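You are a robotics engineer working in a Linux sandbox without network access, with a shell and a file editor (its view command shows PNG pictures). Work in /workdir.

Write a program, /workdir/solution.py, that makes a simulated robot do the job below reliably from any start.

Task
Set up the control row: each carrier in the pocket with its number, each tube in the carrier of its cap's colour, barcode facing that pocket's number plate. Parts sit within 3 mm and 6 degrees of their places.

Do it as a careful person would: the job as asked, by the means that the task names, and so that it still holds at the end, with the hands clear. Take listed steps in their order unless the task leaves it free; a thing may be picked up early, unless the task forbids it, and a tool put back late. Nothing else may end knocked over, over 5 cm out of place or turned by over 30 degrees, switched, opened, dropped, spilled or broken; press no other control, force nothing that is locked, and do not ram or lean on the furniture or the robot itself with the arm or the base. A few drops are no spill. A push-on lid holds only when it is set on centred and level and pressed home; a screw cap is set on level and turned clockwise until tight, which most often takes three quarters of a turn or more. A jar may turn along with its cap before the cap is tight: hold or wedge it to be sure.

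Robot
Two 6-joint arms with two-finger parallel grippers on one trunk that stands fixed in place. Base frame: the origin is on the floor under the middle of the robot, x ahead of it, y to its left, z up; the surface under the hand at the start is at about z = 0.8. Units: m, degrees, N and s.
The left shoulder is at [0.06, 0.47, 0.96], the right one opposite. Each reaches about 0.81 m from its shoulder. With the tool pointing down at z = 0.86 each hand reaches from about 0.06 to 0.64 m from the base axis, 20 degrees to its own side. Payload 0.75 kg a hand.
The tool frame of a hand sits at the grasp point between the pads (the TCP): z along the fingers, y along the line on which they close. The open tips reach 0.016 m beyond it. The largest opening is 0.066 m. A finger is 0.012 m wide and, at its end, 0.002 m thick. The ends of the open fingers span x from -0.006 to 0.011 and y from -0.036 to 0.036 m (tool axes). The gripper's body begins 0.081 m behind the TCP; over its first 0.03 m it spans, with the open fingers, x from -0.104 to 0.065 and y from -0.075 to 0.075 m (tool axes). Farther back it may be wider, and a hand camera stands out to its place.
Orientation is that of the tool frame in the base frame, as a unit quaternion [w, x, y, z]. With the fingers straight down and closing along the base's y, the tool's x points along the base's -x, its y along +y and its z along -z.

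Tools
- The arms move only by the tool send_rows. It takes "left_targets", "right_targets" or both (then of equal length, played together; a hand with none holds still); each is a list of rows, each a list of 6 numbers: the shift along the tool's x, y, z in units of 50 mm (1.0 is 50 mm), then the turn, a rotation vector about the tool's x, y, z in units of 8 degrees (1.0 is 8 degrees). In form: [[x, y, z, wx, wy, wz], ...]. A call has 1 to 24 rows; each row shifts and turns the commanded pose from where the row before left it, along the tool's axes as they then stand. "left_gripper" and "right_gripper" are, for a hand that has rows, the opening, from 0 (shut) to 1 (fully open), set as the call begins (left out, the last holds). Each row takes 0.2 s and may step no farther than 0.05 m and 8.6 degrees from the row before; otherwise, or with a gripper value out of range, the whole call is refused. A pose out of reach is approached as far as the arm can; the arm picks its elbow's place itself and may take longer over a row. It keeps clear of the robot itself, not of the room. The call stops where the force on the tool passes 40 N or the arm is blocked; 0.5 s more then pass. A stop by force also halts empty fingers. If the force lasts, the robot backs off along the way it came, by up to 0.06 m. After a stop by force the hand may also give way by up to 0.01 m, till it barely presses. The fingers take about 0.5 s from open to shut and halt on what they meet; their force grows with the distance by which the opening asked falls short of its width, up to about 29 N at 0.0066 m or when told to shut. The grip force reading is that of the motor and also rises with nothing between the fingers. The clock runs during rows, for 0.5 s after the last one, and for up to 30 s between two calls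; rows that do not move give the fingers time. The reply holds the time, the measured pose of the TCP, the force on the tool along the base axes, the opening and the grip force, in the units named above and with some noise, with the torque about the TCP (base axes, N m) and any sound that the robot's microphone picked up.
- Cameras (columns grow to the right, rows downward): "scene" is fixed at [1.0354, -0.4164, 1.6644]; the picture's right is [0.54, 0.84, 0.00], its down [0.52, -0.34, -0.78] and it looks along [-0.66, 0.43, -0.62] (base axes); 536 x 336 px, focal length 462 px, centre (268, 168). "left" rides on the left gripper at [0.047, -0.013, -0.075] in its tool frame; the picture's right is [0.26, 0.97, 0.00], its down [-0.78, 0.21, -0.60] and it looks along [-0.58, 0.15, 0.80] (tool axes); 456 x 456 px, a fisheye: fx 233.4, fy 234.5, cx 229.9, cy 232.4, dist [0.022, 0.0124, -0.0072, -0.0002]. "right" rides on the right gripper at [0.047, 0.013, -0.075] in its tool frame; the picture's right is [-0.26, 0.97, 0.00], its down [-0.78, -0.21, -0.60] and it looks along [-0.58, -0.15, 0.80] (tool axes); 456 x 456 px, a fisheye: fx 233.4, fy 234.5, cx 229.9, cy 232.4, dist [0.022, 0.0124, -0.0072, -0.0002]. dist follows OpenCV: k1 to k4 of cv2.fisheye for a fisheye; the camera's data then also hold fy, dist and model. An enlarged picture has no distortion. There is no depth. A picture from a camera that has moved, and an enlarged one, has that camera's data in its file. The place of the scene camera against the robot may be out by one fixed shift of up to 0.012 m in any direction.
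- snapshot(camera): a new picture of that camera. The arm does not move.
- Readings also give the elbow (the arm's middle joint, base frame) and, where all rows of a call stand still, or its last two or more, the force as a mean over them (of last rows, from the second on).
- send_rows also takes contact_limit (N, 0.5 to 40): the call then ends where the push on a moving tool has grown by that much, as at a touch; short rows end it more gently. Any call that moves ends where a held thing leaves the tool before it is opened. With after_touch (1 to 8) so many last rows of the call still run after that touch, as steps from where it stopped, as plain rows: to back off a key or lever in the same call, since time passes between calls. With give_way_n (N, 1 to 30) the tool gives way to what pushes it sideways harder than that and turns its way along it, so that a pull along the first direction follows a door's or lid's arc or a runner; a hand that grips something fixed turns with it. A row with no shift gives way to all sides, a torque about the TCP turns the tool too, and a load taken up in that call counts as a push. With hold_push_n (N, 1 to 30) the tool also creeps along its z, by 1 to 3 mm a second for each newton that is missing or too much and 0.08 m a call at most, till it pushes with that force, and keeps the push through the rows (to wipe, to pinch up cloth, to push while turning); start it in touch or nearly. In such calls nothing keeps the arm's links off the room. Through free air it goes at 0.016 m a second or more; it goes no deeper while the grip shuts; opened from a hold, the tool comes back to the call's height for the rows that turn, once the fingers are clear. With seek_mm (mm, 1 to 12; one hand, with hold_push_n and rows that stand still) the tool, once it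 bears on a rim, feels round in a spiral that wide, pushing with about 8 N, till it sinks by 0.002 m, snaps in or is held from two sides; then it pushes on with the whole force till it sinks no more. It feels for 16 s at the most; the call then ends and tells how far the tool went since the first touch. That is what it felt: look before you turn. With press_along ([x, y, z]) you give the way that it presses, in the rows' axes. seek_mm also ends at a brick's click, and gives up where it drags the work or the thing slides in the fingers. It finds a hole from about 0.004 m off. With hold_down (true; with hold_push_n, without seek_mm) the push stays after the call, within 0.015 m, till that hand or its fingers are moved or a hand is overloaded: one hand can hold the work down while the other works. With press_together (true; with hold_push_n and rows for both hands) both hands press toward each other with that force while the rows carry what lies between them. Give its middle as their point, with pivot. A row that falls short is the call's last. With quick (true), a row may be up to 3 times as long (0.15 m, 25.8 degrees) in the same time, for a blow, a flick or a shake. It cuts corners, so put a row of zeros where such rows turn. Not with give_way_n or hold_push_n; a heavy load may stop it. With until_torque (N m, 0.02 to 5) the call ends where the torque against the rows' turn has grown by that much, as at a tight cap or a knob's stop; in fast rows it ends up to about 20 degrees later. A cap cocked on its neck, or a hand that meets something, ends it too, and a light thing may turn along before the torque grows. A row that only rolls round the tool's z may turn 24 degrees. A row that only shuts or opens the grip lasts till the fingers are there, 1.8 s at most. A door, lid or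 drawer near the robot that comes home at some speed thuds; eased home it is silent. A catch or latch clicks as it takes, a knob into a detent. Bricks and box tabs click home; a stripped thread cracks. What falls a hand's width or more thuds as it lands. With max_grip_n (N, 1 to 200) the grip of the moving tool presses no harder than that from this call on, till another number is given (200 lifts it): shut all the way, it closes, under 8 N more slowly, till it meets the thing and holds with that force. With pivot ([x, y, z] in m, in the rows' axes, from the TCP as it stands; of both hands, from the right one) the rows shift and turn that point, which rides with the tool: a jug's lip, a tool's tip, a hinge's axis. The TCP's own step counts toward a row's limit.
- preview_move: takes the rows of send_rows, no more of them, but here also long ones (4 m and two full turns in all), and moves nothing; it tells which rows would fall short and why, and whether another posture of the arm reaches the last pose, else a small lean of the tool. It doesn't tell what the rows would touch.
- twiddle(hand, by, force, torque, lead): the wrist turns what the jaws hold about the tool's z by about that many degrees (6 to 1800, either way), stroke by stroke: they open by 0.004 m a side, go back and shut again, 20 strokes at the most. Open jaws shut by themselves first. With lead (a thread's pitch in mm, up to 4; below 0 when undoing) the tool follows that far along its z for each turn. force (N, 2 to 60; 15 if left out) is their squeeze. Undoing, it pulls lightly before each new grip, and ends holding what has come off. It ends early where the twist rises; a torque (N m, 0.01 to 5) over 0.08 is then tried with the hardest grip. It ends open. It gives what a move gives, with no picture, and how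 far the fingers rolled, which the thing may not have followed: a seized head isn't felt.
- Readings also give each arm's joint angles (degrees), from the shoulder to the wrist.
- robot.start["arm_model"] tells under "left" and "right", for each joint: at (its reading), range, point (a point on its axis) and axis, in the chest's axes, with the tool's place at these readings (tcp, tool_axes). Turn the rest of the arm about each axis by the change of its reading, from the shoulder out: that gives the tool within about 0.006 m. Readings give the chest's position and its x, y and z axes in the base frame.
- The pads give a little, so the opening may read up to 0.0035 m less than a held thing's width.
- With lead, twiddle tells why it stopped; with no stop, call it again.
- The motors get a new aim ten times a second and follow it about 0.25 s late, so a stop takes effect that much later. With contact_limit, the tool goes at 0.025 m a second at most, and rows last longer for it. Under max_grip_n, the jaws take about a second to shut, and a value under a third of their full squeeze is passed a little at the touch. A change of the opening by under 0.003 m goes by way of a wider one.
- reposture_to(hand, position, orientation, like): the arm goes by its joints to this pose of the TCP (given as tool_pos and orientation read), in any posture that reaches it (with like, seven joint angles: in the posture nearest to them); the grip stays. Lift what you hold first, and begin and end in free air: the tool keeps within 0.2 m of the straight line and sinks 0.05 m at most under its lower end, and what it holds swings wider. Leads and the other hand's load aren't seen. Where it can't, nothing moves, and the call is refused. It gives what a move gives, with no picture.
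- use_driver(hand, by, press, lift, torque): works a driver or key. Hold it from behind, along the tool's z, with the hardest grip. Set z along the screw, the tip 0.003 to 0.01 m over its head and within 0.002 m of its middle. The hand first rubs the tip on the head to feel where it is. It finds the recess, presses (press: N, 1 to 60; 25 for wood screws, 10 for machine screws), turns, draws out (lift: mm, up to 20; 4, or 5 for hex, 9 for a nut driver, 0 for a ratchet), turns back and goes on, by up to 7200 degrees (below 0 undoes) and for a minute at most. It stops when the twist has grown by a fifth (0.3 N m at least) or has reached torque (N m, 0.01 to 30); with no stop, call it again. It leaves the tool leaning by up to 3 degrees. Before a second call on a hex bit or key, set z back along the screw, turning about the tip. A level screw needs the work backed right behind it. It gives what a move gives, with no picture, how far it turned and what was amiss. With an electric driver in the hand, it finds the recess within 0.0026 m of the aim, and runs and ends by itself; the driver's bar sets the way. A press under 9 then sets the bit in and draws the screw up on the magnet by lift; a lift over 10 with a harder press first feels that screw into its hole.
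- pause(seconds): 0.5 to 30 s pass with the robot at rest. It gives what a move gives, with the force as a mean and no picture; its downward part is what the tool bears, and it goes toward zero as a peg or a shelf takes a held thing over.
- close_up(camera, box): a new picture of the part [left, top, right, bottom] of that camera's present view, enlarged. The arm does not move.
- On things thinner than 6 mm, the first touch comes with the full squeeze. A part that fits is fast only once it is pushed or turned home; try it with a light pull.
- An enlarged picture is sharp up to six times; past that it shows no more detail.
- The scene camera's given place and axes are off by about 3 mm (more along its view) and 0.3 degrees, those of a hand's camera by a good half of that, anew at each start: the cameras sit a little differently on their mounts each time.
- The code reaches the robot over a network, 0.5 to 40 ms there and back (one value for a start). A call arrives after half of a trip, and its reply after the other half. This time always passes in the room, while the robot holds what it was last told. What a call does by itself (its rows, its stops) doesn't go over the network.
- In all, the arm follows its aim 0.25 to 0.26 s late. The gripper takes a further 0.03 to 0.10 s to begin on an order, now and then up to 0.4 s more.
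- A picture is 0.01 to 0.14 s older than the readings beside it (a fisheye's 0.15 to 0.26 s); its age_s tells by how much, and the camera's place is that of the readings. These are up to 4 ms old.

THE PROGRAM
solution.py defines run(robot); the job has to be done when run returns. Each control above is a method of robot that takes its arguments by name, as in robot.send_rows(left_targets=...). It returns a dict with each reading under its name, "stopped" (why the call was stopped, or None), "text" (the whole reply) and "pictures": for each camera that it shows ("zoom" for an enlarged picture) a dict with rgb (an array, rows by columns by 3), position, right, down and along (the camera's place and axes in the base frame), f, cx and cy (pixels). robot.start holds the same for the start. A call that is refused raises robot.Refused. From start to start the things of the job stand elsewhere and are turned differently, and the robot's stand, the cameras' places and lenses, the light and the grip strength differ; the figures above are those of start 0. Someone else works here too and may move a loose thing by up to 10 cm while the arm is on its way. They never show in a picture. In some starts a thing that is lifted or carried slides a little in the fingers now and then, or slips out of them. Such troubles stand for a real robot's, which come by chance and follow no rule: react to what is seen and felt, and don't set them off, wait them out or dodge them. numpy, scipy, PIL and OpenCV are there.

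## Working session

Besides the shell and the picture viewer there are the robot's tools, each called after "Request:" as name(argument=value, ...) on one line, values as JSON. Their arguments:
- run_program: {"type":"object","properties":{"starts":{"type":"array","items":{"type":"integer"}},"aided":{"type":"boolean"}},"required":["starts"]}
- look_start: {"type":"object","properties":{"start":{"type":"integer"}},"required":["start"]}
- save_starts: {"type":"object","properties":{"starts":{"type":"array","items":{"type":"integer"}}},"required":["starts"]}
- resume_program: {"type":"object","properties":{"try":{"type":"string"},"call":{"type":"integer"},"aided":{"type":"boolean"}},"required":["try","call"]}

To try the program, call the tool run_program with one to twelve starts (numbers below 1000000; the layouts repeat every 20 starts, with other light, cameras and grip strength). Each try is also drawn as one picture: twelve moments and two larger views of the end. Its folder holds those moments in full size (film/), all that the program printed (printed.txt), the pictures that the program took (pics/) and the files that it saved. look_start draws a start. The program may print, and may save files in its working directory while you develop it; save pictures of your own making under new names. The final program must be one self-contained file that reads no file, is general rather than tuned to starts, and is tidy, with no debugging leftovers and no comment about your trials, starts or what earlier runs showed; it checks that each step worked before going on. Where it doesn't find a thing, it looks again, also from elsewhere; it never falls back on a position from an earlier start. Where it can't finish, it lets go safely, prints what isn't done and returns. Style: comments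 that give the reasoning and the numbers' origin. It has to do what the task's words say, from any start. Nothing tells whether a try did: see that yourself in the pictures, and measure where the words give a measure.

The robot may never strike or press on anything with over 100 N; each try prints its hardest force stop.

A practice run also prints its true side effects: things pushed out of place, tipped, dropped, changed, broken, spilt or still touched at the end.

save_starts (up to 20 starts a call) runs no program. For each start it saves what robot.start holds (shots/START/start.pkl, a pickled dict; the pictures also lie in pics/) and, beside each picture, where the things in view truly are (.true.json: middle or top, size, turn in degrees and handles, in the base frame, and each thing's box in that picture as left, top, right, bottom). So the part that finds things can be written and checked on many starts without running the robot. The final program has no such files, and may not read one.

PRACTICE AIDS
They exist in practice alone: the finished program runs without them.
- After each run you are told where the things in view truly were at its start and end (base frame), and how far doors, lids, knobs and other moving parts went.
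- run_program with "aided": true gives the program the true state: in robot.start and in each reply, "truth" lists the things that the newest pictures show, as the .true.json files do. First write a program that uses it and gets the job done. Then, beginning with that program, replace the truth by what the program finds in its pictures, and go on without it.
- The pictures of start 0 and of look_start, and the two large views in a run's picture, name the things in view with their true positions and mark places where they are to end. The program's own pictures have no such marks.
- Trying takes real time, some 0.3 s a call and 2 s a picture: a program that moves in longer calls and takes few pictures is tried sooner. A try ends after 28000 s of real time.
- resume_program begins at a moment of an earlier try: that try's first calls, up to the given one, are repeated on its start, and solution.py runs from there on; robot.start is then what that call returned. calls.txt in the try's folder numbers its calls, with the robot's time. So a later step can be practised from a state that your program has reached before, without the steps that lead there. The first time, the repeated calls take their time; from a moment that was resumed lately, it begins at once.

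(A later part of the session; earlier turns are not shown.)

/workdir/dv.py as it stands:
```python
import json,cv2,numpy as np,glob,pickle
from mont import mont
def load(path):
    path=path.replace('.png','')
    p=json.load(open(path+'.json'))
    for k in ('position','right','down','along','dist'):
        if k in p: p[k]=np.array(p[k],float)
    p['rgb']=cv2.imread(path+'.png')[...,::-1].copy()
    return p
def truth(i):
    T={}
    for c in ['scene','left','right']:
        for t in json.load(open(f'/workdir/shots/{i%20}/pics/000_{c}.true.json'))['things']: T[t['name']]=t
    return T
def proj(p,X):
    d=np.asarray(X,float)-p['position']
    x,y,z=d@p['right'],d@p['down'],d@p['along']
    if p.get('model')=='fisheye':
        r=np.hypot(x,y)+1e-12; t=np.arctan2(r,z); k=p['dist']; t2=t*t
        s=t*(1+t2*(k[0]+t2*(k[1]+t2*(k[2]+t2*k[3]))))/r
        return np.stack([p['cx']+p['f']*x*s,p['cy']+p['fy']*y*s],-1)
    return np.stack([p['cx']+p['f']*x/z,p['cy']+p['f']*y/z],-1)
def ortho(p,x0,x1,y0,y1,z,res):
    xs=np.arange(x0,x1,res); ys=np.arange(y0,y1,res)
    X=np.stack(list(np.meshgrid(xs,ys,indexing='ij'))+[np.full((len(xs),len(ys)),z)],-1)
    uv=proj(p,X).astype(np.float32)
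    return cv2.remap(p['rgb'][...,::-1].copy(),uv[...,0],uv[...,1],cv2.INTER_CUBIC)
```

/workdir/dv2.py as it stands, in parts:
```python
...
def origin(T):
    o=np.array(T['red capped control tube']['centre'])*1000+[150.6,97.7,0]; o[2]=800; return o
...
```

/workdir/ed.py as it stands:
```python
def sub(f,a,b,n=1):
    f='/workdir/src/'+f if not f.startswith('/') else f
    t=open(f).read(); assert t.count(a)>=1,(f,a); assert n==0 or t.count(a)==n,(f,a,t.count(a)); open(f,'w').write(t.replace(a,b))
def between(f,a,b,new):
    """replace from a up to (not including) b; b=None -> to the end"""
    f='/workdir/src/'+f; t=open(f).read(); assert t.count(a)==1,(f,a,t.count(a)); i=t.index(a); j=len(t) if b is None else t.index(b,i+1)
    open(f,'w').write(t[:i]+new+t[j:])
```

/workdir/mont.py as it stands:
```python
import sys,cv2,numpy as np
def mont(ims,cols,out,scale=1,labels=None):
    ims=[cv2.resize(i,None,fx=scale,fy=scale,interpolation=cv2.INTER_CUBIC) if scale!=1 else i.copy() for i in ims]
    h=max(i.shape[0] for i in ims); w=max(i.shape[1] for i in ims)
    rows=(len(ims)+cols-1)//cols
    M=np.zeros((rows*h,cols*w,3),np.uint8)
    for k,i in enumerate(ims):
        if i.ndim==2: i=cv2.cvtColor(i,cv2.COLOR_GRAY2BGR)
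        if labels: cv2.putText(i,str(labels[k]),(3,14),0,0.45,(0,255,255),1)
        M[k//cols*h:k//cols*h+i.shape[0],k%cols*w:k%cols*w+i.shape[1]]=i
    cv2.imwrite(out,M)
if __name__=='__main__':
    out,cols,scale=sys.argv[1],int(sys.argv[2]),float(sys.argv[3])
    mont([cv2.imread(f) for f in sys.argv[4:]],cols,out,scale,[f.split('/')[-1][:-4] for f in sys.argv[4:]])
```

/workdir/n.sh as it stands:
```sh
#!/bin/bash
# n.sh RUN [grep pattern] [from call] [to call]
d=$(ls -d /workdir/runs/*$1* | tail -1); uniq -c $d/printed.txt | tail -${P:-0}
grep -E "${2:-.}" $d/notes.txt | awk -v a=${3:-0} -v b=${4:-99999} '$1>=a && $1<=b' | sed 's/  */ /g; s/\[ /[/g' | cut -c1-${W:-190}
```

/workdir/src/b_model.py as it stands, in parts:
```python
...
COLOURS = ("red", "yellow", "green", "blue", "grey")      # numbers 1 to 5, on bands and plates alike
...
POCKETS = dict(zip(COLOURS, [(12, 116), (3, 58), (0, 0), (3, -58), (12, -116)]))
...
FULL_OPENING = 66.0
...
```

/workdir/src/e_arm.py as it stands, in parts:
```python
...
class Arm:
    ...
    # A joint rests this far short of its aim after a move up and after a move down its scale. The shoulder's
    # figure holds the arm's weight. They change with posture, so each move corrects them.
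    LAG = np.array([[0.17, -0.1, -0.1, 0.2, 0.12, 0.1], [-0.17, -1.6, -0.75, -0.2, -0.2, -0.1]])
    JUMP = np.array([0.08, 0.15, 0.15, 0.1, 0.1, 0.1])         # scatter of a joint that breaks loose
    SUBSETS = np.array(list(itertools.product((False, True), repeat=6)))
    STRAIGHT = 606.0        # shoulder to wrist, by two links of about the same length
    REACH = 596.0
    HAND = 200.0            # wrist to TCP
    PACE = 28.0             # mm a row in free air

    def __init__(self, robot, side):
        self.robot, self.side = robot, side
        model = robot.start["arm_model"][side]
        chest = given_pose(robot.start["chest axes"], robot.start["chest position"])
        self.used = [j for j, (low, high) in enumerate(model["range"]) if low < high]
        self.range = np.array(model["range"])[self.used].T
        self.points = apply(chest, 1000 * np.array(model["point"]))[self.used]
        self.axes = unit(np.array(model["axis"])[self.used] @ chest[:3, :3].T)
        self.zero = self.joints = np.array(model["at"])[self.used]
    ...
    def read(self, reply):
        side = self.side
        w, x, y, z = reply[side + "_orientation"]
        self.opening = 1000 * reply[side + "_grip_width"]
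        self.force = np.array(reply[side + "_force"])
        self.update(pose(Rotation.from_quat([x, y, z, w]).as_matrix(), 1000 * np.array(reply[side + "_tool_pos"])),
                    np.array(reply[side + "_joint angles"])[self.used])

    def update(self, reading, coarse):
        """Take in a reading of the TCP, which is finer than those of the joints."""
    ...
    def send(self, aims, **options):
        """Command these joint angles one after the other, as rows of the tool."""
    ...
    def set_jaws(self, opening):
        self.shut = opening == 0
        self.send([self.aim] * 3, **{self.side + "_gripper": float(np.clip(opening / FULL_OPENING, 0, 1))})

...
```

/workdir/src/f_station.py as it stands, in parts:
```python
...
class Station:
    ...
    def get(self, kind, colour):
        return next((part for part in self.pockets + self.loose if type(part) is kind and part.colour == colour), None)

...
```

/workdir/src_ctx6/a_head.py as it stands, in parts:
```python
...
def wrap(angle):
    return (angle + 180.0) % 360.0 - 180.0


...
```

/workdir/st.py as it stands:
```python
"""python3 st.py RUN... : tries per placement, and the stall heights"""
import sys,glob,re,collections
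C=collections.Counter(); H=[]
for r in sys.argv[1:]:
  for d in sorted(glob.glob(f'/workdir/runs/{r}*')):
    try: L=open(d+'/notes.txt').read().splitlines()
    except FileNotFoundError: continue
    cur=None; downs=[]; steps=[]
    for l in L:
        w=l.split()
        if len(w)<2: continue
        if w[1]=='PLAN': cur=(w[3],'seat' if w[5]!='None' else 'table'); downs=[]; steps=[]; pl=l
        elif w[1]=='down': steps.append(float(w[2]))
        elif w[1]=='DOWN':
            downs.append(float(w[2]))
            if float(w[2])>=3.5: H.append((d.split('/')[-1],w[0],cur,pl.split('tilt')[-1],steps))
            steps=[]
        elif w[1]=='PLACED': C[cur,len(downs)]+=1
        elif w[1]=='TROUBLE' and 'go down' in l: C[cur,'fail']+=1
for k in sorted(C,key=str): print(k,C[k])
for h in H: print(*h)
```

Request:
run_program(starts=[1003,1010,2,1002], aided=true)

```text
start 1003: the program ran to its end; ended at 503 s after 405 calls; force stops 0; side effects: none; picture: runs/028_start1003/film.png
truly, at the start (base frame, m): red banded carrier middle [0.339, 0.081, 0.823], turned -82.0 degrees; yellow banded carrier middle [0.457, 0.237, 0.823], turned 101.0 degrees; green banded carrier middle [0.38, 0.236, 0.823], turned 71.0 degrees; blue banded carrier middle [0.359, 0.009, 0.823], turned 42.0 degrees; grey banded carrier middle [0.39, -0.144, 0.823], turned -9.0 degrees; red capped control tube middle [0.305, -0.078, 0.845], turned -40.0 degrees; yellow capped control tube middle [0.305, -0.166, 0.845], turned -125.0 degrees; green capped control tube middle [0.305, -0.034, 0.845], turned -80.0 degrees; blue capped control tube middle [0.305, -0.122, 0.845], turned -155.0 degrees; far left drawer middle [0.378, -0.006, 0.626], slid to 0.0 (shut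 0.0, open 0.36)
truly, at the end (base frame, m): red banded carrier middle [0.468, 0.135, 0.828], turned -72.0 degrees; yellow banded carrier middle [0.458, 0.077, 0.828], turned 76.0 degrees; green banded carrier middle [0.455, 0.021, 0.828], turned 35.0 degrees; blue banded carrier middle [0.458, -0.037, 0.828], turned 80.0 degrees; grey banded carrier middle [0.467, -0.095, 0.828], turned -31.0 degrees; red capped control tube middle [0.466, 0.136, 0.863], turned -89.0 degrees; yellow capped control tube middle [0.458, 0.077, 0.863], turned -89.0 degrees; green capped control tube middle [0.454, 0.021, 0.863], turned -90.0 degrees; blue capped control tube middle [0.458, -0.036, 0.863], turned -90.0 degrees; flat-top tube carrier middle [0.559, -0.546, 0.913], turned -65.0 degrees; sample tube middle [0.61, -0.539, 0.946], turned -30.0 degrees; funnel-mouth tube carrier middle [0.61, -0.539, 0.913], turned -80.0 degrees
truly, parts that move: far left drawer slides from 0 (shut) to 360 (open) mm: 0 at the start, 0 to 0 on the way, 0 at the end; middle left drawer slides from 0 (shut) to 360 (open) mm: 0 at the start, 0 to 0 on the way, 0 at the end
Trouble: the left arm did not get there (stopped in row 10 (left hand): the held thing left the tool; the commanded pose is now the measured one).
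The control row is set up.

start 1010: the program ran to its end; ended at 487 s after 350 calls; force stops 0; side effects: none; picture: runs/028_start1010/film.png
truly, at the start (base frame, m): red banded carrier middle [0.443, -0.276, 0.823], turned -90.0 degrees; yellow banded carrier middle [0.38, 0.145, 0.823], turned 24.0 degrees; green banded carrier middle [0.39, -0.04, 0.823], turned -102.0 degrees; blue banded carrier middle [0.482, 0.141, 0.823], turned 11.0 degrees; grey banded carrier middle [0.352, 0.051, 0.823], turned -30.0 degrees; red capped control tube middle [0.355, -0.178, 0.845], turned -40.0 degrees; yellow capped control tube middle [0.355, -0.266, 0.845], turned -125.0 degrees; green capped control tube middle [0.355, -0.134, 0.845], turned -80.0 degrees; blue capped control tube middle [0.355, -0.222, 0.845], turned -155.0 degrees; far left drawer middle [0.428, -0.106, 0.626], slid to 0.0 (shut 0.0, open 0.36)
truly, at the end (base frame, m): red banded carrier middle [0.517, 0.037, 0.828], turned -97.0 degrees; yellow banded carrier middle [0.508, -0.023, 0.828], turned 34.0 degrees; green banded carrier middle [0.506, -0.079, 0.828], turned -107.0 degrees; blue banded carrier middle [0.509, -0.138, 0.828], turned -4.0 degrees; grey banded carrier middle [0.518, -0.195, 0.828], turned -49.0 degrees; red capped control tube middle [0.517, 0.038, 0.863], turned -92.0 degrees; yellow capped control tube middle [0.508, -0.023, 0.863], turned -91.0 degrees; green capped control tube middle [0.506, -0.079, 0.863], turned -90.0 degrees; blue capped control tube middle [0.509, -0.138, 0.863], turned -91.0 degrees; sample tube middle [0.66, -0.639, 0.946], turned -30.0 degrees
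truly, parts that move: far left drawer slides from 0 (shut) to 360 (open) mm: 0 at the start, 0 to 0 on the way, 0 at the end; middle left drawer slides from 0 (shut) to 360 (open) mm: 0 at the start, 0 to 0 on the way, 0 at the end
The control row is set up.

start 2: the program ran to its end; ended at 393 s after 317 calls; force stops 0; side effects: none; picture: runs/028_start2/film.png
truly, at the start (base frame, m): red banded carrier middle [0.321, 0.108, 0.823], turned 48.0 degrees; yellow banded carrier middle [0.382, 0.274, 0.823], turned 130.0 degrees; green banded carrier middle [0.38, 0.195, 0.823], turned 97.0 degrees; blue banded carrier middle [0.512, 0.322, 0.823], turned -157.0 degrees; grey banded carrier middle [0.49, 0.259, 0.823], turned -99.0 degrees; red capped control tube middle [0.355, -0.028, 0.845], turned -40.0 degrees; yellow capped control tube middle [0.355, -0.116, 0.845], turned -125.0 degrees; green capped control tube middle [0.355, 0.016, 0.845], turned -80.0 degrees; blue capped control tube middle [0.355, -0.072, 0.845], turned -155.0 degrees
truly, at the end (base frame, m): red banded carrier middle [0.517, 0.185, 0.828], turned 66.0 degrees; yellow banded carrier middle [0.509, 0.127, 0.828], turned 106.0 degrees; green banded carrier middle [0.505, 0.069, 0.828], turned 90.0 degrees; blue banded carrier middle [0.508, 0.011, 0.828], turned 178.0 degrees; grey banded carrier middle [0.518, -0.047, 0.828], turned -99.0 degrees; red capped control tube middle [0.517, 0.185, 0.863], turned -88.0 degrees; yellow capped control tube middle [0.509, 0.127, 0.863], turned -88.0 degrees; green capped control tube middle [0.505, 0.069, 0.863], turned -92.0 degrees; blue capped control tube middle [0.508, 0.01, 0.863], turned -89.0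 degrees; flat-top tube carrier middle [0.609, -0.496, 0.913], turned -65.0 degrees; sample tube middle [0.66, -0.489, 0.946], turned -30.0 degrees; funnel-mouth tube carrier middle [0.66, -0.489, 0.913], turned -80.0 degrees
truly, parts that move: far left drawer slides from 0 (shut) to 360 (open) mm: 0 at the start, 0 to 0 on the way, 0 at the end; middle left drawer slides from 0 (shut) to 360 (open) mm: 0 at the start, 0 to 0 on the way, 0 at the end
The control row is set up.

start 1002: the program ran to its end; ended at 398 s after 324 calls; force stops 0; side effects: none; picture: runs/028_start1002/film.png
truly, at the start (base frame, m): red banded carrier middle [0.321, 0.108, 0.823], turned 48.0 degrees; yellow banded carrier middle [0.382, 0.274, 0.823], turned 130.0 degrees; green banded carrier middle [0.38, 0.195, 0.823], turned 97.0 degrees; blue banded carrier middle [0.512, 0.322, 0.823], turned -157.0 degrees; grey banded carrier middle [0.49, 0.259, 0.823], turned -99.0 degrees; red capped control tube middle [0.355, -0.028, 0.845], turned -40.0 degrees; yellow capped control tube middle [0.355, -0.116, 0.845], turned -125.0 degrees; green capped control tube middle [0.355, 0.016, 0.845], turned -80.0 degrees; blue capped control tube middle [0.355, -0.072, 0.845], turned -155.0 degrees
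truly, at the end (base frame, m): red banded carrier middle [0.517, 0.185, 0.828], turned 63.0 degrees; yellow banded carrier middle [0.509, 0.127, 0.828], turned 105.0 degrees; green banded carrier middle [0.506, 0.069, 0.828], turned 85.0 degrees; blue banded carrier middle [0.509, 0.011, 0.828], turned -179.0 degrees; grey banded carrier middle [0.518, -0.047, 0.828], turned -98.0 degrees; red capped control tube middle [0.517, 0.184, 0.863], turned -90.0 degrees; yellow capped control tube middle [0.509, 0.126, 0.863], turned -90.0 degrees; green capped control tube middle [0.506, 0.07, 0.863], turned -91.0 degrees; blue capped control tube middle [0.51, 0.011, 0.863], turned -89.0 degrees; flat-top tube carrier middle [0.609, -0.496, 0.913], turned -65.0 degrees; sample tube middle [0.66, -0.489, 0.946], turned -30.0 degrees; funnel-mouth tube carrier middle [0.66, -0.489, 0.913], turned -80.0 degrees
truly, parts that move: far left drawer slides from 0 (shut) to 360 (open) mm: 0 at the start, 0 to 0 on the way, 0 at the end; middle left drawer slides from 0 (shut) to 360 (open) mm: 0 at the start, 0 to 0 on the way, 0 at the end
The control row is set up.
```

```bash
cd /workdir; c=$(grep TROUBLE runs/028_start1003/notes.txt | cut -d' ' -f1); sed -i "s/^for run,call in .*/for run,call in eval(sys.argv[1]):/" t_s1.py; python3 t_s1.py "[('028_start1003',$c)]"; python3 st.py 028 025 | cut -c1-200; for r in 028_start1010 025_start1008; do W=120 ./n.sh $r "SHUT|HOLD" | head -12; done; python3 - <<'EOF'
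import pickle,glob,numpy as np
for run in sorted(glob.glob('/workdir/runs/028*')):
    log=pickle.load(open(run+'/log.pkl','rb'))
    print(run[-5:],[r[s+'_grip_force'] for n,kw,r in log for s in('left','right') if kw.get(s+'_gripper')==0])
EOF
```

```text
028_start1003 88 75 PLAN green carrier left green pocket [0.0 0.0 4.3] [0.00 0.00 1.00] cost 0.92 h 35.00 tilt 24 -60 -65
   83 send_row rows 2 tcp [-76. 216.  45.] w 46.0 None  part [-76. 216.  23.] tilt 0
   85 send_row rows 3 tcp [-77. 215.  59.] w 32.2 None  part [-76. 214.  37.] tilt 1
   87 send_row rows 13 tcp [-58.  38.  62.] w 2.7 stopped in row 10   part [-86. 135.  23.] tilt 0
(('carrier', 'seat'), 1) 59
(('carrier', 'table'), 1) 6
(('tube', 'seat'), 1) 54
25 SHUT green carrier 31.60 [0.50 1.13 1.87 -0.16 -0.69 -0.15]
27 HOLD green carrier 31.40 [-1.50 -0.05 -1.79] [-0.3 0.9 57.3] 0.76
29 HOLD green carrier 31.40 [-1.50 0.29 -1.73] [0.7 -1.1 57.3] 0.80
31 HOLD green carrier 31.40 [-1.50 0.33 -1.68] [0.3 -0.4 57.3] 0.80
35 HOLD green carrier 31.40 [-1.57 0.27 -1.58] [-0.0 0.1 57.3] 0.79
50 SHUT grey carrier 32.00 [-1.3 -2.4 -0.9 -0.8 0.6 0.0]
52 HOLD grey carrier 32.00 [3.1 0.1 -1.3] [0.5 0.4 57.3] 0.78
54 HOLD grey carrier 32.00 [3.1 0.2 -1.4] [-0.4 -0.4 57.3] 0.91
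56 HOLD grey carrier 32.00 [3.1 0.1 -1.2] [0.3 -0.3 57.3] 0.91
61 HOLD grey carrier 32.00 [3.1 0.1 -1.0] [0.2 -0.4 57.3] 0.87
74 SHUT red carrier 31.70 [-1.62 -0.15 0.37 0.37 -0.54 -0.46]
76 HOLD red carrier 31.70 [1.34 0.51 -0.87] [-0.5 -0.2 57.3] 0.88
25 SHUT red carrier 31.30 [0.57 -0.19 1.37 -0.46 0.13 -0.24]
27 HOLD red carrier 31.30 [0.25 0.13 -1.97] [-0.0 -0.7 57.3] 0.75
29 HOLD red carrier 31.30 [0.19 0.01 -1.73] [0.6 0.3 57.3] 0.82
31 HOLD red carrier 31.30 [0.17 -0.12 -1.72] [0.4 1.4 57.3] 0.82
37 HOLD red carrier 31.30 [0.15 -0.09 -1.72] [0.1 0.1 57.3] 0.81
51 SHUT blue carrier 31.40 [-0.09 0.19 1.77 0.37 -0.32 0.19]
53 HOLD blue carrier 31.40 [-0.66 -0.03 -1.25] [1.8 0.9 57.3] 0.76
55 HOLD blue carrier 31.40 [-0.4 0.1 -2.5] [-1.2 -0.4 57.3] 0.79
57 HOLD blue carrier 31.40 [-0.3 0.1 -2.5] [-0.7 -0.9 57.3] 0.83
64 HOLD blue carrier 31.40 [-0.4 0.0 -2.5] [-0.5 -0.1 57.3] 0.82
77 SHUT green carrier 31.50 [-0.40 -1.05 0.03 -0.14 0.64 0.41]
79 HOLD green carrier 31.50 [-0.23 0.18 -1.31] [0.4 -0.1 57.3] 0.74
t1002 [8.2, 8.1, 8.1, 7.9, 8.0, 8.0, 7.7, 7.5, 7.4]
t1003 [10.1, 9.6, 9.9, 10.4, 10.6, 10.3, 10.5, 9.6, 10.3, 10.1, 10.1]
t1010 [8.5, 9.4, 8.8, 8.7, 8.6, 8.8, 7.6, 8.2, 9.2, 7.9]
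tart2 [8.7, 9.1, 8.2, 8.4, 9.5, 7.6, 8.2, 8.2, 8.6]
```

```bash
cd /workdir; cat > e1.py <<'EOF'
from ed import *
sub('e_arm.py','''    PACE = 28.0             # mm a row in free air
''','''    PACE = 28.0             # mm a row in free air
    SQUEEZE = 10.0          # N: ample for these light parts, and too little to shoot out one that slips
''')
sub('e_arm.py','''        self.send([self.aim] * 3, **{self.side + "_gripper": float(np.clip(opening / FULL_OPENING, 0, 1))})''',
'''        share = float(np.clip(opening / FULL_OPENING, 0, 1))
        self.send([self.aim] * 3, max_grip_n=self.SQUEEZE, **{self.side + "_gripper": share})''')
EOF
python3 e1.py; python3 build.py
```

```text
2077 lines
```

Request:
run_program(starts=[1023,1024,1025,1026,1027,1028,1030,1031,1032,1033,1034,1035], aided=true)

```text
start 1023: the program ran to its end; ended at 660 s after 465 calls; force stops 0; side effects: none; picture: runs/029_start1023/film.png
truly, at the start (base frame, m): red banded carrier middle [0.339, 0.081, 0.823], turned -82.0 degrees; yellow banded carrier middle [0.458, 0.236, 0.823], turned 101.0 degrees; green banded carrier middle [0.38, 0.236, 0.823], turned 71.0 degrees; blue banded carrier middle [0.359, 0.009, 0.823], turned 42.0 degrees; grey banded carrier middle [0.39, -0.144, 0.823], turned -9.0 degrees; red capped control tube middle [0.305, -0.078, 0.845], turned -40.0 degrees; yellow capped control tube middle [0.305, -0.166, 0.845], turned -125.0 degrees; green capped control tube middle [0.305, -0.034, 0.845], turned -80.0 degrees; blue capped control tube middle [0.305, -0.122, 0.845], turned -155.0 degrees; flat-top tube carrier middle [0.559, -0.546, 0.913], turned -65.0 degrees; far left drawer middle [0.378, -0.006, 0.626], slid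 to 0.0 (shut 0.0, open 0.36); sample tube middle [0.61, -0.539, 0.946], turned -30.0 degrees; funnel-mouth tube carrier middle [0.61, -0.539, 0.913], turned -80.0 degrees
truly, at the end (base frame, m): red banded carrier middle [0.468, 0.137, 0.828], turned -76.0 degrees; yellow banded carrier middle [0.459, 0.077, 0.828], turned 77.0 degrees; green banded carrier middle [0.456, 0.02, 0.828], turned 60.0 degrees; blue banded carrier middle [0.459, -0.039, 0.828], turned -116.0 degrees; grey banded carrier middle [0.468, -0.095, 0.828], turned -28.0 degrees; red capped control tube middle [0.469, 0.136, 0.863], turned -90.0 degrees; yellow capped control tube middle [0.459, 0.077, 0.863], turned -90.0 degrees; green capped control tube middle [0.457, 0.02, 0.863], turned -91.0 degrees; blue capped control tube middle [0.458, -0.038, 0.863], turned -91.0 degrees; flat-top tube carrier middle [0.559, -0.546, 0.913], turned -65.0 degrees; sample tube middle [0.61, -0.539, 0.946], turned -30.0 degrees; funnel-mouth tube carrier middle [0.61, -0.539, 0.913], turned -80.0 degrees
truly, parts that move: far left drawer slides from 0 (shut) to 360 (open) mm: 0 at the start, 0 to 0 on the way, 0 at the end; middle left drawer slides from 0 (shut) to 360 (open) mm: 0 at the start, 0 to 0 on the way, 0 at the end
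Trouble: the right arm did not get there (stopped in row 9 (right hand): the held thing left the tool; the commanded pose is now the measured one).
The control row is set up.

start 1024: the program ran to its end; ended at 531 s after 422 calls; force stops 0; side effects: none; picture: runs/029_start1024/film.png
truly, at the start (base frame, m): red banded carrier middle [0.445, 0.212, 0.823], turned -88.0 degrees; yellow banded carrier middle [0.541, 0.203, 0.823], turned 39.0 degrees; green banded carrier middle [0.402, 0.151, 0.823], turned -1.0 degrees; blue banded carrier middle [0.403, 0.041, 0.823], turned -140.0 degrees; grey banded carrier middle [0.414, -0.069, 0.823], turned 49.0 degrees; red capped control tube middle [0.355, -0.128, 0.845], turned -40.0 degrees; yellow capped control tube middle [0.355, -0.216, 0.845], turned -125.0 degrees; green capped control tube middle [0.355, -0.084, 0.845], turned -80.0 degrees; blue capped control tube middle [0.355, -0.172, 0.845], turned -155.0 degrees
truly, at the end (base frame, m): red banded carrier middle [0.518, 0.085, 0.828], turned -93.0 degrees; yellow banded carrier middle [0.509, 0.027, 0.828], turned 21.0 degrees; green banded carrier middle [0.504, -0.029, 0.828], turned 19.0 degrees; blue banded carrier middle [0.509, -0.088, 0.828], turned -128.0 degrees; grey banded carrier middle [0.518, -0.146, 0.828], turned -22.0 degrees; red capped control tube middle [0.518, 0.085, 0.863], turned -90.0 degrees; yellow capped control tube middle [0.51, 0.027, 0.863], turned -90.0 degrees; green capped control tube middle [0.504, -0.029, 0.863], turned -90.0 degrees; blue capped control tube middle [0.509, -0.087, 0.863], turned -90.0 degrees; flat-top tube carrier middle [0.609, -0.596, 0.913], turned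 -65.0 degrees; sample tube middle [0.66, -0.589, 0.946], turned -30.0 degrees; funnel-mouth tube carrier middle [0.66, -0.589, 0.913], turned -80.0 degrees
truly, parts that move: far left drawer slides from 0 (shut) to 360 (open) mm: 0 at the start, 0 to 0 on the way, 0 at the end
Trouble: the yellow carrier is not where it was.
Trouble: the left arm did not get there (stopped in row 12 (left hand): the held thing left the tool; the commanded pose is now the measured one).
The control row is set up.

start 1025: the program ran to its end; ended at 438 s after 351 calls; force stops 0; side effects: none; picture: runs/029_start1025/film.png
truly, at the start (base frame, m): red banded carrier middle [0.347, 0.131, 0.823], turned 63.0 degrees; yellow banded carrier middle [0.364, 0.264, 0.823], turned -145.0 degrees; green banded carrier middle [0.368, -0.15, 0.823], turned -36.0 degrees; blue banded carrier middle [0.28, 0.103, 0.823], turned -112.0 degrees; grey banded carrier middle [0.349, 0.057, 0.823], turned -126.0 degrees; red capped control tube middle [0.305, -0.078, 0.845], turned -40.0 degrees; yellow capped control tube middle [0.305, -0.166, 0.845], turned -125.0 degrees; green capped control tube middle [0.305, -0.034, 0.845], turned -80.0 degrees; blue capped control tube middle [0.305, -0.122, 0.845], turned -155.0 degrees; flat-top tube carrier middle [0.559, -0.546, 0.913], turned -65.0 degrees; sample tube middle [0.61, -0.539, 0.946], turned -30.0 degrees; funnel-mouth tube carrier middle [0.61, -0.539, 0.913], turned -80.0 degrees
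truly, at the end (base frame, m): red banded carrier middle [0.469, 0.136, 0.828], turned 68.0 degrees; yellow banded carrier middle [0.459, 0.078, 0.828], turned -162.0 degrees; green banded carrier middle [0.456, 0.02, 0.828], turned -59.0 degrees; blue banded carrier middle [0.458, -0.037, 0.828], turned -133.0 degrees; grey banded carrier middle [0.467, -0.097, 0.828], turned -124.0 degrees; red capped control tube middle [0.469, 0.136, 0.863], turned -90.0 degrees; yellow capped control tube middle [0.459, 0.078, 0.863], turned -90.0 degrees; green capped control tube middle [0.457, 0.02, 0.863], turned -90.0 degrees; blue capped control tube middle [0.458, -0.037, 0.863], turned -90.0 degrees; flat-top tube carrier middle [0.559, -0.546, 0.913], turned -65.0 degrees; sample tube middle [0.61, -0.539, 0.946], turned -30.0 degrees; funnel-mouth tube carrier middle [0.61, -0.539, 0.913], turned -80.0 degrees
truly, parts that move: middle left drawer slides from 0 (shut) to 360 (open) mm: 0 at the start, 0 to 0 on the way, 0 at the end; far left drawer slides from 0 (shut) to 360 (open) mm: 0 at the start, 0 to 0 on the way, 0 at the end
The control row is set up.

start 1026: the program ran to its end; ended at 519 s after 381 calls; force stops 0; side effects: none; picture: runs/029_start1026/film.png
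truly, at the start (base frame, m): red banded carrier middle [0.364, 0.016, 0.823], turned -2.0 degrees; yellow banded carrier middle [0.284, 0.029, 0.823], turned 166.0 degrees; green banded carrier middle [0.36, -0.049, 0.823], turned 31.0 degrees; blue banded carrier middle [0.301, 0.141, 0.823], turned -35.0 degrees; grey banded carrier middle [0.387, 0.187, 0.823], turned 147.0 degrees; red capped control tube middle [0.305, -0.128, 0.845], turned -40.0 degrees; yellow capped control tube middle [0.305, -0.216, 0.845], turned -125.0 degrees; green capped control tube middle [0.305, -0.084, 0.845], turned -80.0 degrees; blue capped control tube middle [0.305, -0.172, 0.845], turned -155.0 degrees; flat-top tube carrier middle [0.559, -0.596, 0.913], turned -65.0 degrees; sample tube middle [0.61, -0.589, 0.946], turned -30.0 degrees; funnel-mouth tube carrier middle [0.61, -0.589, 0.913], turned -80.0 degrees
truly, at the end (base frame, m): red banded carrier middle [0.468, 0.085, 0.828], turned 9.0 degrees; yellow banded carrier middle [0.459, 0.029, 0.828], turned 162.0 degrees; green banded carrier middle [0.454, -0.03, 0.828], turned 31.0 degrees; blue banded carrier middle [0.458, -0.087, 0.828], turned -40.0 degrees; grey banded carrier middle [0.468, -0.146, 0.828], turned 117.0 degrees; red capped control tube middle [0.468, 0.085, 0.863], turned -92.0 degrees; yellow capped control tube middle [0.458, 0.028, 0.863], turned -90.0 degrees; green capped control tube middle [0.454, -0.03, 0.863], turned -90.0 degrees; blue capped control tube middle [0.459, -0.087, 0.863], turned -89.0 degrees; flat-top tube carrier middle [0.559, -0.596, 0.913], turned -65.0 degrees; sample tube middle [0.61, -0.589, 0.946], turned -30.0 degrees; funnel-mouth tube carrier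 middle [0.61, -0.589, 0.913], turned -80.0 degrees
truly, parts that move: far left drawer slides from 0 (shut) to 360 (open) mm: 0 at the start, 0 to 0 on the way, 0 at the end
The control row is set up.

start 1027: the program ran to its end; ended at 514 s after 369 calls; force stops 0; side effects: none; picture: runs/029_start1027/film.png
truly, at the start (base frame, m): red banded carrier middle [0.419, -0.213, 0.823], turned 8.0 degrees; yellow banded carrier middle [0.494, 0.229, 0.823], turned -19.0 degrees; green banded carrier middle [0.405, -0.025, 0.823], turned -100.0 degrees; blue banded carrier middle [0.416, 0.11, 0.823], turned 86.0 degrees; grey banded carrier middle [0.341, 0.137, 0.823], turned 149.0 degrees; red capped control tube middle [0.355, -0.128, 0.845], turned -40.0 degrees; yellow capped control tube middle [0.355, -0.216, 0.845], turned -125.0 degrees; green capped control tube middle [0.355, -0.084, 0.845], turned -80.0 degrees; blue capped control tube middle [0.355, -0.172, 0.845], turned -155.0 degrees
truly, at the end (base frame, m): red banded carrier middle [0.517, 0.085, 0.828], turned 0.0 degrees; yellow banded carrier middle [0.508, 0.028, 0.828], turned -14.0 degrees; green banded carrier middle [0.506, -0.03, 0.828], turned -84.0 degrees; blue banded carrier middle [0.509, -0.087, 0.828], turned 44.0 degrees; grey banded carrier middle [0.518, -0.145, 0.828], turned 99.0 degrees; red capped control tube middle [0.516, 0.085, 0.863], turned -90.0 degrees; yellow capped control tube middle [0.508, 0.027, 0.863], turned -91.0 degrees; green capped control tube middle [0.506, -0.031, 0.863], turned -90.0 degrees; blue capped control tube middle [0.509, -0.087, 0.863], turned -90.0 degrees; flat-top tube carrier middle [0.609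, -0.596, 0.913], turned -65.0 degrees; sample tube middle [0.66, -0.589, 0.946], turned -30.0 degrees; funnel-mouth tube carrier middle [0.66, -0.589, 0.913], turned -80.0 degrees
truly, parts that move: far left drawer slides from 0 (shut) to 360 (open) mm: 0 at the start, 0 to 0 on the way, 0 at the end
The control row is set up.

start 1028: the program ran to its end; ended at 608 s after 447 calls; force stops 0; side effects: none; picture: runs/029_start1028/film.png
truly, at the start (base frame, m): red banded carrier middle [0.377, 0.039, 0.823], turned -66.0 degrees; yellow banded carrier middle [0.33, 0.185, 0.823], turned 82.0 degrees; green banded carrier middle [0.365, 0.125, 0.823], turned 173.0 degrees; blue banded carrier middle [0.308, -0.046, 0.823], turned -83.0 degrees; grey banded carrier middle [0.428, 0.182, 0.823], turned -41.0 degrees; red capped control tube middle [0.355, -0.128, 0.845], turned -40.0 degrees; yellow capped control tube middle [0.355, -0.216, 0.845], turned -125.0 degrees; green capped control tube middle [0.355, -0.084, 0.845], turned -80.0 degrees; blue capped control tube middle [0.355, -0.172, 0.845], turned -155.0 degrees; far left drawer middle [0.428, -0.056, 0.626], slid to 0.0 (shut 0.0, open 0.36)
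truly, at the end (base frame, m): red banded carrier middle [0.517, 0.085, 0.828], turned -59.0 degrees; yellow banded carrier middle [0.507, 0.028, 0.828], turned 86.0 degrees; green banded carrier middle [0.506, -0.03, 0.828], turned 174.0 degrees; blue banded carrier middle [0.508, -0.087, 0.828], turned -106.0 degrees; grey banded carrier middle [0.516, -0.146, 0.828], turned -71.0 degrees; red capped control tube middle [0.516, 0.084, 0.863], turned -89.0 degrees; yellow capped control tube middle [0.507, 0.029, 0.863], turned -90.0 degrees; green capped control tube middle [0.507, -0.03, 0.863], turned -90.0 degrees; blue capped control tube middle [0.509, -0.087, 0.863], turned -89.0 degrees; flat-top tube carrier middle [0.609, -0.596, 0.913], turned -65.0 degrees; sample tube middle [0.66, -0.589, 0.946], turned -30.0 degrees; funnel-mouth tube carrier middle [0.66, -0.589, 0.913], turned -80.0 degrees
truly, parts that move: far left drawer slides from 0 (shut) to 360 (open) mm: 0 at the start, 0 to 0 on the way, 0 at the end; middle left drawer slides from 0 (shut) to 360 (open) mm: 0 at the start, 0 to 0 on the way, 0 at the end
The control row is set up.

start 1030: the program ran to its end; ended at 473 s after 340 calls; force stops 0; side effects: none; picture: runs/029_start1030/film.png
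truly, at the start (base frame, m): red banded carrier middle [0.443, -0.276, 0.823], turned -90.0 degrees; yellow banded carrier middle [0.38, 0.145, 0.823], turned 24.0 degrees; green banded carrier middle [0.39, -0.04, 0.823], turned -102.0 degrees; blue banded carrier middle [0.482, 0.141, 0.823], turned 11.0 degrees; grey banded carrier middle [0.352, 0.051, 0.823], turned -30.0 degrees; red capped control tube middle [0.355, -0.178, 0.845], turned -40.0 degrees; yellow capped control tube middle [0.355, -0.266, 0.845], turned -125.0 degrees; green capped control tube middle [0.355, -0.134, 0.845], turned -80.0 degrees; blue capped control tube middle [0.355, -0.222, 0.845], turned -155.0 degrees; flat-top tube carrier middle [0.609, -0.646, 0.913], turned -65.0 degrees; funnel-mouth tube carrier middle [0.66, -0.639, 0.913], turned -80.0 degrees; far left drawer middle [0.428, -0.106, 0.626], slid to 0.0 (shut 0.0, open 0.36); middle left drawer middle [0.428, -0.585, 0.626], slid to 0.0 (shut 0.0, open 0.36)
truly, at the end (base frame, m): red banded carrier middle [0.519, 0.036, 0.828], turned -96.0 degrees; yellow banded carrier middle [0.509, -0.022, 0.828], turned -33.0 degrees; green banded carrier middle [0.505, -0.081, 0.828], turned -106.0 degrees; blue banded carrier middle [0.508, -0.139, 0.828], turned -6.0 degrees; grey banded carrier middle [0.518, -0.196, 0.828], turned -49.0 degrees; red capped control tube middle [0.519, 0.037, 0.863], turned -90.0 degrees; yellow capped control tube middle [0.509, -0.022, 0.863], turned -89.0 degrees; green capped control tube middle [0.504, -0.082, 0.863], turned -90.0 degrees; blue capped control tube middle [0.508, -0.139, 0.863], turned -90.0 degrees; flat-top tube carrier middle [0.609, -0.646, 0.913], turned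 -65.0 degrees
truly, parts that move: far left drawer slides from 0 (shut) to 360 (open) mm: 0 at the start, 0 to 0 on the way, 0 at the end; middle left drawer slides from 0 (shut) to 360 (open) mm: 0 at the start, 0 to 0 on the way, 0 at the end
The control row is set up.

start 1031: the program ran to its end; ended at 484 s after 373 calls; force stops 0; side effects: none; picture: runs/029_start1031/film.png
truly, at the start (base frame, m): red banded carrier middle [0.298, 0.153, 0.823], turned -177.0 degrees; yellow banded carrier middle [0.371, 0.14, 0.823], turned -15.0 degrees; green banded carrier middle [0.306, 0.075, 0.823], turned -75.0 degrees; blue banded carrier middle [0.353, -0.032, 0.823], turned 112.0 degrees; grey banded carrier middle [0.463, 0.245, 0.823], turned -32.0 degrees; red capped control tube middle [0.305, -0.078, 0.845], turned -40.0 degrees; yellow capped control tube middle [0.305, -0.166, 0.845], turned -125.0 degrees; green capped control tube middle [0.305, -0.034, 0.845], turned -80.0 degrees; blue capped control tube middle [0.305, -0.122, 0.845], turned -155.0 degrees
truly, at the end (base frame, m): red banded carrier middle [0.466, 0.135, 0.828], turned -167.0 degrees; yellow banded carrier middle [0.459, 0.077, 0.828], turned -25.0 degrees; green banded carrier middle [0.454, 0.02, 0.828], turned -85.0 degrees; blue banded carrier middle [0.459, -0.038, 0.828], turned 45.0 degrees; grey banded carrier middle [0.468, -0.096, 0.828], turned -66.0 degrees; red capped control tube middle [0.465, 0.135, 0.863], turned -91.0 degrees; yellow capped control tube middle [0.458, 0.077, 0.863], turned -89.0 degrees; green capped control tube middle [0.454, 0.02, 0.863], turned -90.0 degrees; blue capped control tube middle [0.46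, -0.039, 0.863], turned -90.0 degrees; flat-top tube carrier middle [0.559, -0.546, 0.913], turned -65.0 degrees; sample tube middle [0.61, -0.539, 0.946], turned -30.0 degrees; funnel-mouth tube carrier middle [0.61, -0.539, 0.913], turned -80.0 degrees
truly, parts that move: middle left drawer slides from 0 (shut) to 360 (open) mm: 0 at the start, 0 to 0 on the way, 0 at the end; far left drawer slides from 0 (shut) to 360 (open) mm: 0 at the start, 0 to 0 on the way, 0 at the end
The control row is set up.

start 1032: the program ran to its end; ended at 514 s after 389 calls; force stops 0; side effects: none; picture: runs/029_start1032/film.png
truly, at the start (base frame, m): red banded carrier middle [0.326, 0.05, 0.823], turned -116.0 degrees; yellow banded carrier middle [0.269, 0.192, 0.823], turned 87.0 degrees; green banded carrier middle [0.418, -0.183, 0.823], turned 175.0 degrees; blue banded carrier middle [0.382, 0.132, 0.823], turned 138.0 degrees; grey banded carrier middle [0.364, 0.228, 0.823], turned -67.0 degrees; red capped control tube middle [0.305, -0.078, 0.845], turned -40.0 degrees; yellow capped control tube middle [0.305, -0.166, 0.845], turned -125.0 degrees; green capped control tube middle [0.305, -0.034, 0.845], turned -80.0 degrees; blue capped control tube middle [0.305, -0.122, 0.845], turned -155.0 degrees
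truly, at the end (base frame, m): red banded carrier middle [0.469, 0.136, 0.828], turned -100.0 degrees; yellow banded carrier middle [0.459, 0.079, 0.828], turned 79.0 degrees; green banded carrier middle [0.456, 0.021, 0.828], turned 175.0 degrees; blue banded carrier middle [0.458, -0.038, 0.828], turned 164.0 degrees; grey banded carrier middle [0.467, -0.095, 0.828], turned -92.0 degrees; red capped control tube middle [0.469, 0.136, 0.863], turned -89.0 degrees; yellow capped control tube middle [0.458, 0.079, 0.863], turned -88.0 degrees; green capped control tube middle [0.456, 0.021, 0.863], turned -90.0 degrees; blue capped control tube middle [0.459, -0.038, 0.863], turned -91.0 degrees; flat-top tube carrier middle [0.559, -0.546, 0.913], turned -65.0 degrees; sample tube middle [0.61, -0.539, 0.946], turned -30.0 degrees; funnel-mouth tube carrier middle [0.61, -0.539, 0.913], turned -80.0 degrees; middle left drawer middle [0.378, -0.485, 0.626], slid to 0.0 (shut 0.0, open 0.36)
truly, parts that move: middle left drawer slides from 0 (shut) to 360 (open) mm: 0 at the start, 0 to 0 on the way, 0 at the end; far left drawer slides from 0 (shut) to 360 (open) mm: 0 at the start, 0 to 0 on the way, 0 at the end
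Trouble: the left arm did not get there (stopped in row 9 (left hand): the held thing left the tool; the commanded pose is now the measured one).
The control row is set up.

start 1033: the program ran to its end; ended at 455 s after 362 calls; force stops 0; side effects: none; picture: runs/029_start1033/film.png
truly, at the start (base frame, m): red banded carrier middle [0.427, 0.223, 0.823], turned -9.0 degrees; yellow banded carrier middle [0.292, 0.037, 0.823], turned -139.0 degrees; green banded carrier middle [0.369, 0.089, 0.823], turned 78.0 degrees; blue banded carrier middle [0.31, 0.257, 0.823], turned 44.0 degrees; grey banded carrier middle [0.315, 0.174, 0.823], turned -104.0 degrees; red capped control tube middle [0.305, -0.078, 0.845], turned -40.0 degrees; yellow capped control tube middle [0.305, -0.166, 0.845], turned -125.0 degrees; green capped control tube middle [0.305, -0.034, 0.845], turned -80.0 degrees; blue capped control tube middle [0.305, -0.122, 0.845], turned -155.0 degrees; far left drawer middle [0.378, -0.006, 0.626], slid to 0.0 (shut 0.0, open 0.36)
truly, at the end (base frame, m): red banded carrier middle [0.466, 0.135, 0.828], turned -13.0 degrees; yellow banded carrier middle [0.459, 0.077, 0.828], turned -145.0 degrees; green banded carrier middle [0.455, 0.019, 0.828], turned 79.0 degrees; blue banded carrier middle [0.458, -0.039, 0.828], turned 50.0 degrees; grey banded carrier middle [0.468, -0.095, 0.828], turned -158.0 degrees; red capped control tube middle [0.466, 0.135, 0.863], turned -89.0 degrees; yellow capped control tube middle [0.459, 0.077, 0.863], turned -89.0 degrees; green capped control tube middle [0.456, 0.019, 0.863], turned -90.0 degrees; blue capped control tube middle [0.458, -0.039, 0.863], turned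 -89.0 degrees; flat-top tube carrier middle [0.559, -0.546, 0.913], turned -65.0 degrees; sample tube middle [0.61, -0.539, 0.946], turned -30.0 degrees; funnel-mouth tube carrier middle [0.61, -0.539, 0.913], turned -80.0 degrees
truly, parts that move: far left drawer slides from 0 (shut) to 360 (open) mm: 0 at the start, 0 to 0 on the way, 0 at the end; middle left drawer slides from 0 (shut) to 360 (open) mm: 0 at the start, 0 to 0 on the way, 0 at the end
The control row is set up.

start 1034: the program ran to its end; ended at 499 s after 378 calls; force stops 0; side effects: none; picture: runs/029_start1034/film.png
truly, at the start (base frame, m): red banded carrier middle [0.35, 0.188, 0.823], turned 138.0 degrees; yellow banded carrier middle [0.46, 0.209, 0.823], turned 134.0 degrees; green banded carrier middle [0.454, -0.153, 0.823], turned -52.0 degrees; blue banded carrier middle [0.346, 0.035, 0.823], turned 78.0 degrees; grey banded carrier middle [0.553, 0.223, 0.823], turned 89.0 degrees; red capped control tube middle [0.355, -0.078, 0.845], turned -40.0 degrees; yellow capped control tube middle [0.355, -0.166, 0.845], turned -125.0 degrees; green capped control tube middle [0.355, -0.034, 0.845], turned -80.0 degrees; blue capped control tube middle [0.355, -0.122, 0.845], turned -155.0 degrees; far left drawer middle [0.428, -0.006, 0.626], slid to 0.0 (shut 0.0, open 0.36)
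truly, at the end (base frame, m): red banded carrier middle [0.517, 0.135, 0.828], turned 148.0 degrees; yellow banded carrier middle [0.509, 0.077, 0.828], turned 114.0 degrees; green banded carrier middle [0.505, 0.019, 0.828], turned -54.0 degrees; blue banded carrier middle [0.509, -0.038, 0.828], turned 98.0 degrees; grey banded carrier middle [0.518, -0.096, 0.828], turned 53.0 degrees; red capped control tube middle [0.517, 0.134, 0.863], turned -93.0 degrees; yellow capped control tube middle [0.509, 0.077, 0.863], turned -91.0 degrees; green capped control tube middle [0.505, 0.018, 0.863], turned -91.0 degrees; blue capped control tube middle [0.51, -0.038, 0.863], turned -91.0 degrees; flat-top tube carrier middle [0.609, -0.546, 0.913], turned -65.0 degrees; sample tube middle [0.66, -0.539, 0.946], turned -30.0 degrees; funnel-mouth tube carrier middle [0.66, -0.539, 0.913], turned -80.0 degrees
truly, parts that move: far left drawer slides from 0 (shut) to 360 (open) mm: 0 at the start, 0 to 0 on the way, 0 at the end; middle left drawer slides from 0 (shut) to 360 (open) mm: 0 at the start, 0 to 0 on the way, 0 at the end
The control row is set up.

start 1035: the program ran to its end; ended at 567 s after 403 calls; force stops 0; side effects: none; picture: runs/029_start1035/film.png
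truly, at the start (base frame, m): red banded carrier middle [0.373, -0.167, 0.823], turned -27.0 degrees; yellow banded carrier middle [0.301, 0.245, 0.823], turned 127.0 degrees; green banded carrier middle [0.418, 0.225, 0.823], turned 8.0 degrees; blue banded carrier middle [0.282, 0.163, 0.823], turned 81.0 degrees; grey banded carrier middle [0.356, 0.124, 0.823], turned 68.0 degrees; red capped control tube middle [0.305, -0.078, 0.845], turned -40.0 degrees; yellow capped control tube middle [0.305, -0.166, 0.845], turned -125.0 degrees; green capped control tube middle [0.305, -0.034, 0.845], turned -80.0 degrees; blue capped control tube middle [0.305, -0.122, 0.845], turned -155.0 degrees; far left drawer middle [0.378, -0.006, 0.626], slid to 0.0 (shut 0.0, open 0.36)
truly, at the end (base frame, m): red banded carrier middle [0.466, 0.136, 0.828], turned -17.0 degrees; yellow banded carrier middle [0.458, 0.077, 0.828], turned 127.0 degrees; green banded carrier middle [0.455, 0.018, 0.828], turned -5.0 degrees; blue banded carrier middle [0.458, -0.039, 0.828], turned 46.0 degrees; grey banded carrier middle [0.468, -0.096, 0.828], turned 29.0 degrees; red capped control tube middle [0.466, 0.136, 0.863], turned -89.0 degrees; yellow capped control tube middle [0.458, 0.077, 0.863], turned -90.0 degrees; green capped control tube middle [0.455, 0.018, 0.863], turned -91.0 degrees; blue capped control tube middle [0.458, -0.039, 0.863], turned -89.0 degrees; flat-top tube carrier middle [0.559, -0.546, 0.913], turned -65.0 degrees; sample tube middle [0.61, -0.539, 0.946], turned -30.0 degrees; funnel-mouth tube carrier middle [0.61, -0.539, 0.913], turned -80.0 degrees
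truly, parts that move: far left drawer slides from 0 (shut) to 360 (open) mm: 0 at the start, 0 to 0 on the way, 0 at the end; middle left drawer slides from 0 (shut) to 360 (open) mm: 0 at the start, 0 to 0 on the way, 0 at the end
Trouble: the green carrier is not where it was.
The control row is set up.
```

```bash
cd /workdir; cat > t_e1.py <<'EOF'
exec(open('/workdir/dv2.py').read())
C=[];Tt=[];names=[]
for run in sorted(sum([glob.glob(f'runs/{p}_*') for p in sys.argv[1:]],[])):
    log=pickle.load(open(run+'/log.pkl','rb'))
    if 'truth' not in log[0][2]: continue
    o=origin({t['name']:t for t in log[0][2]['truth']}); T={}
    for n,kw,r in log: T.update({t['name']:t for t in r.get('truth',[])})
    for c in COLOURS:
        a=np.array(T[c+' banded carrier']['centre'])*1000-o; d=a[:2]-POCKETS[c]
        if np.hypot(*d)<6: C.append(d)
        if c!='grey':
            t=T[c+' capped control tube']; e=(np.array(t['centre'])*1000-o)[:2]-POCKETS[c]
            if np.hypot(*e)<6: Tt.append([*e,*(e-d),t['tilt'],wrap(t['yaw']+90)]); names.append(run[5:]+' '+c)
C=np.array(C);Tt=np.array(Tt)
print('carriers',len(C),'mean',C.mean(0),'sd',C.std(0),'min',C.min(0),'max',C.max(0),'r',np.percentile(np.hypot(*C.T),[50,90,99,100]))
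print('tubes',len(Tt),'mean',Tt.mean(0),'sd',Tt.std(0)); print('min',Tt.min(0),'max',Tt.max(0),'r',np.percentile(np.hypot(*Tt[:,:2].T),[50,90,99,100]))
for k in np.argsort(-np.hypot(*Tt[:,:2].T))[:6]: print(names[k],Tt[k])
EOF
python3 t_e1.py 024 025 026 027 028 029; for s in 1023 1024 1032; do c=$(grep "TROUBLE.*left the" runs/029_start$s/notes.txt | cut -d' ' -f1); python3 t_s1.py "[('029_start$s',$c)]" | (head -1; tail -3) ; done; python3 st.py 029; grep -h -A3 -i "pocket\|place" start0/pics/000_scene.json | head -20
```

```text
carriers 178 mean [-0.07  0.15] sd [0.63 0.83] min [-1.6 -1.7] max [1.4 1.3] r [0.92 1.43 1.8  2.06]
tubes 141 mean [ 0.07  0.    0.16 -0.03  0.06 -0.12] sd [0.9  1.09 0.57 0.58 0.47 0.99]
min [-2.6 -1.7 -2.  -1.   0.  -3. ] max [1.4 2.3 1.  1.  4.  2. ] r [1.36 1.91 2.38 2.69]
029_start1031 red [-2.6 -0.7 -1.   0.   0.  -1. ]
025_start1003 blue [-0.6  2.3  0.   1.   0.  -1. ]
027_start1020 yellow [-0.6  2.3  0.   1.   0.  -1. ]
028_start1003 blue [-0.6  2.3  0.   1.   0.   0. ]
027_start1022 blue [-0.6  2.3  0.   1.   0.   0. ]
028_start1010 red [-0.6  2.3  0.   1.   0.  -2. ]
029_start1023 131 117 PLAN blue carrier right blue pocket [  3.0 -58.0   4.3] [0.00 0.00 1.00] cost 1.78 h 35.00 tilt 24 110 65
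029_start1024 138 121 PLAN green carrier left green pocket [0.0 0.0 4.3] [0.00 0.00 1.00] cost 6.43 h 35.00 tilt 36 -70 -65
029_start1032 74 61 PLAN blue carrier left blue pocket [  3.0 -58.0   4.3] [0.00 0.00 1.00] cost 2.78 h 35.00 tilt 30 -70 -50
(('carrier', 'seat'), 1) 59
(('carrier', 'seat'), 2) 1
(('carrier', 'seat'), 3) 1
(('carrier', 'table'), 1) 9
(('tube', 'seat'), 1) 61
029_start1023 199 ('carrier', 'seat')  -30 30 -10 [13.89, 11.3, 14.17, 11.07, 12.39, 18.07, 14.74, 11.8, 13.18, 13.57, 11.5, 13.89]
029_start1023 217 ('carrier', 'seat')  -30 30 -10 [10.53, 13.21, 10.37, 11.24, 8.09, 15.55, 11.44, 14.23, 10.46, 11.93, 13.66, 10.92, 14.89]
029_start1033 91 ('carrier', 'seat')  24 -55 -65 [9.04, 6.19, 5.5, 2.58, 0.07]
```

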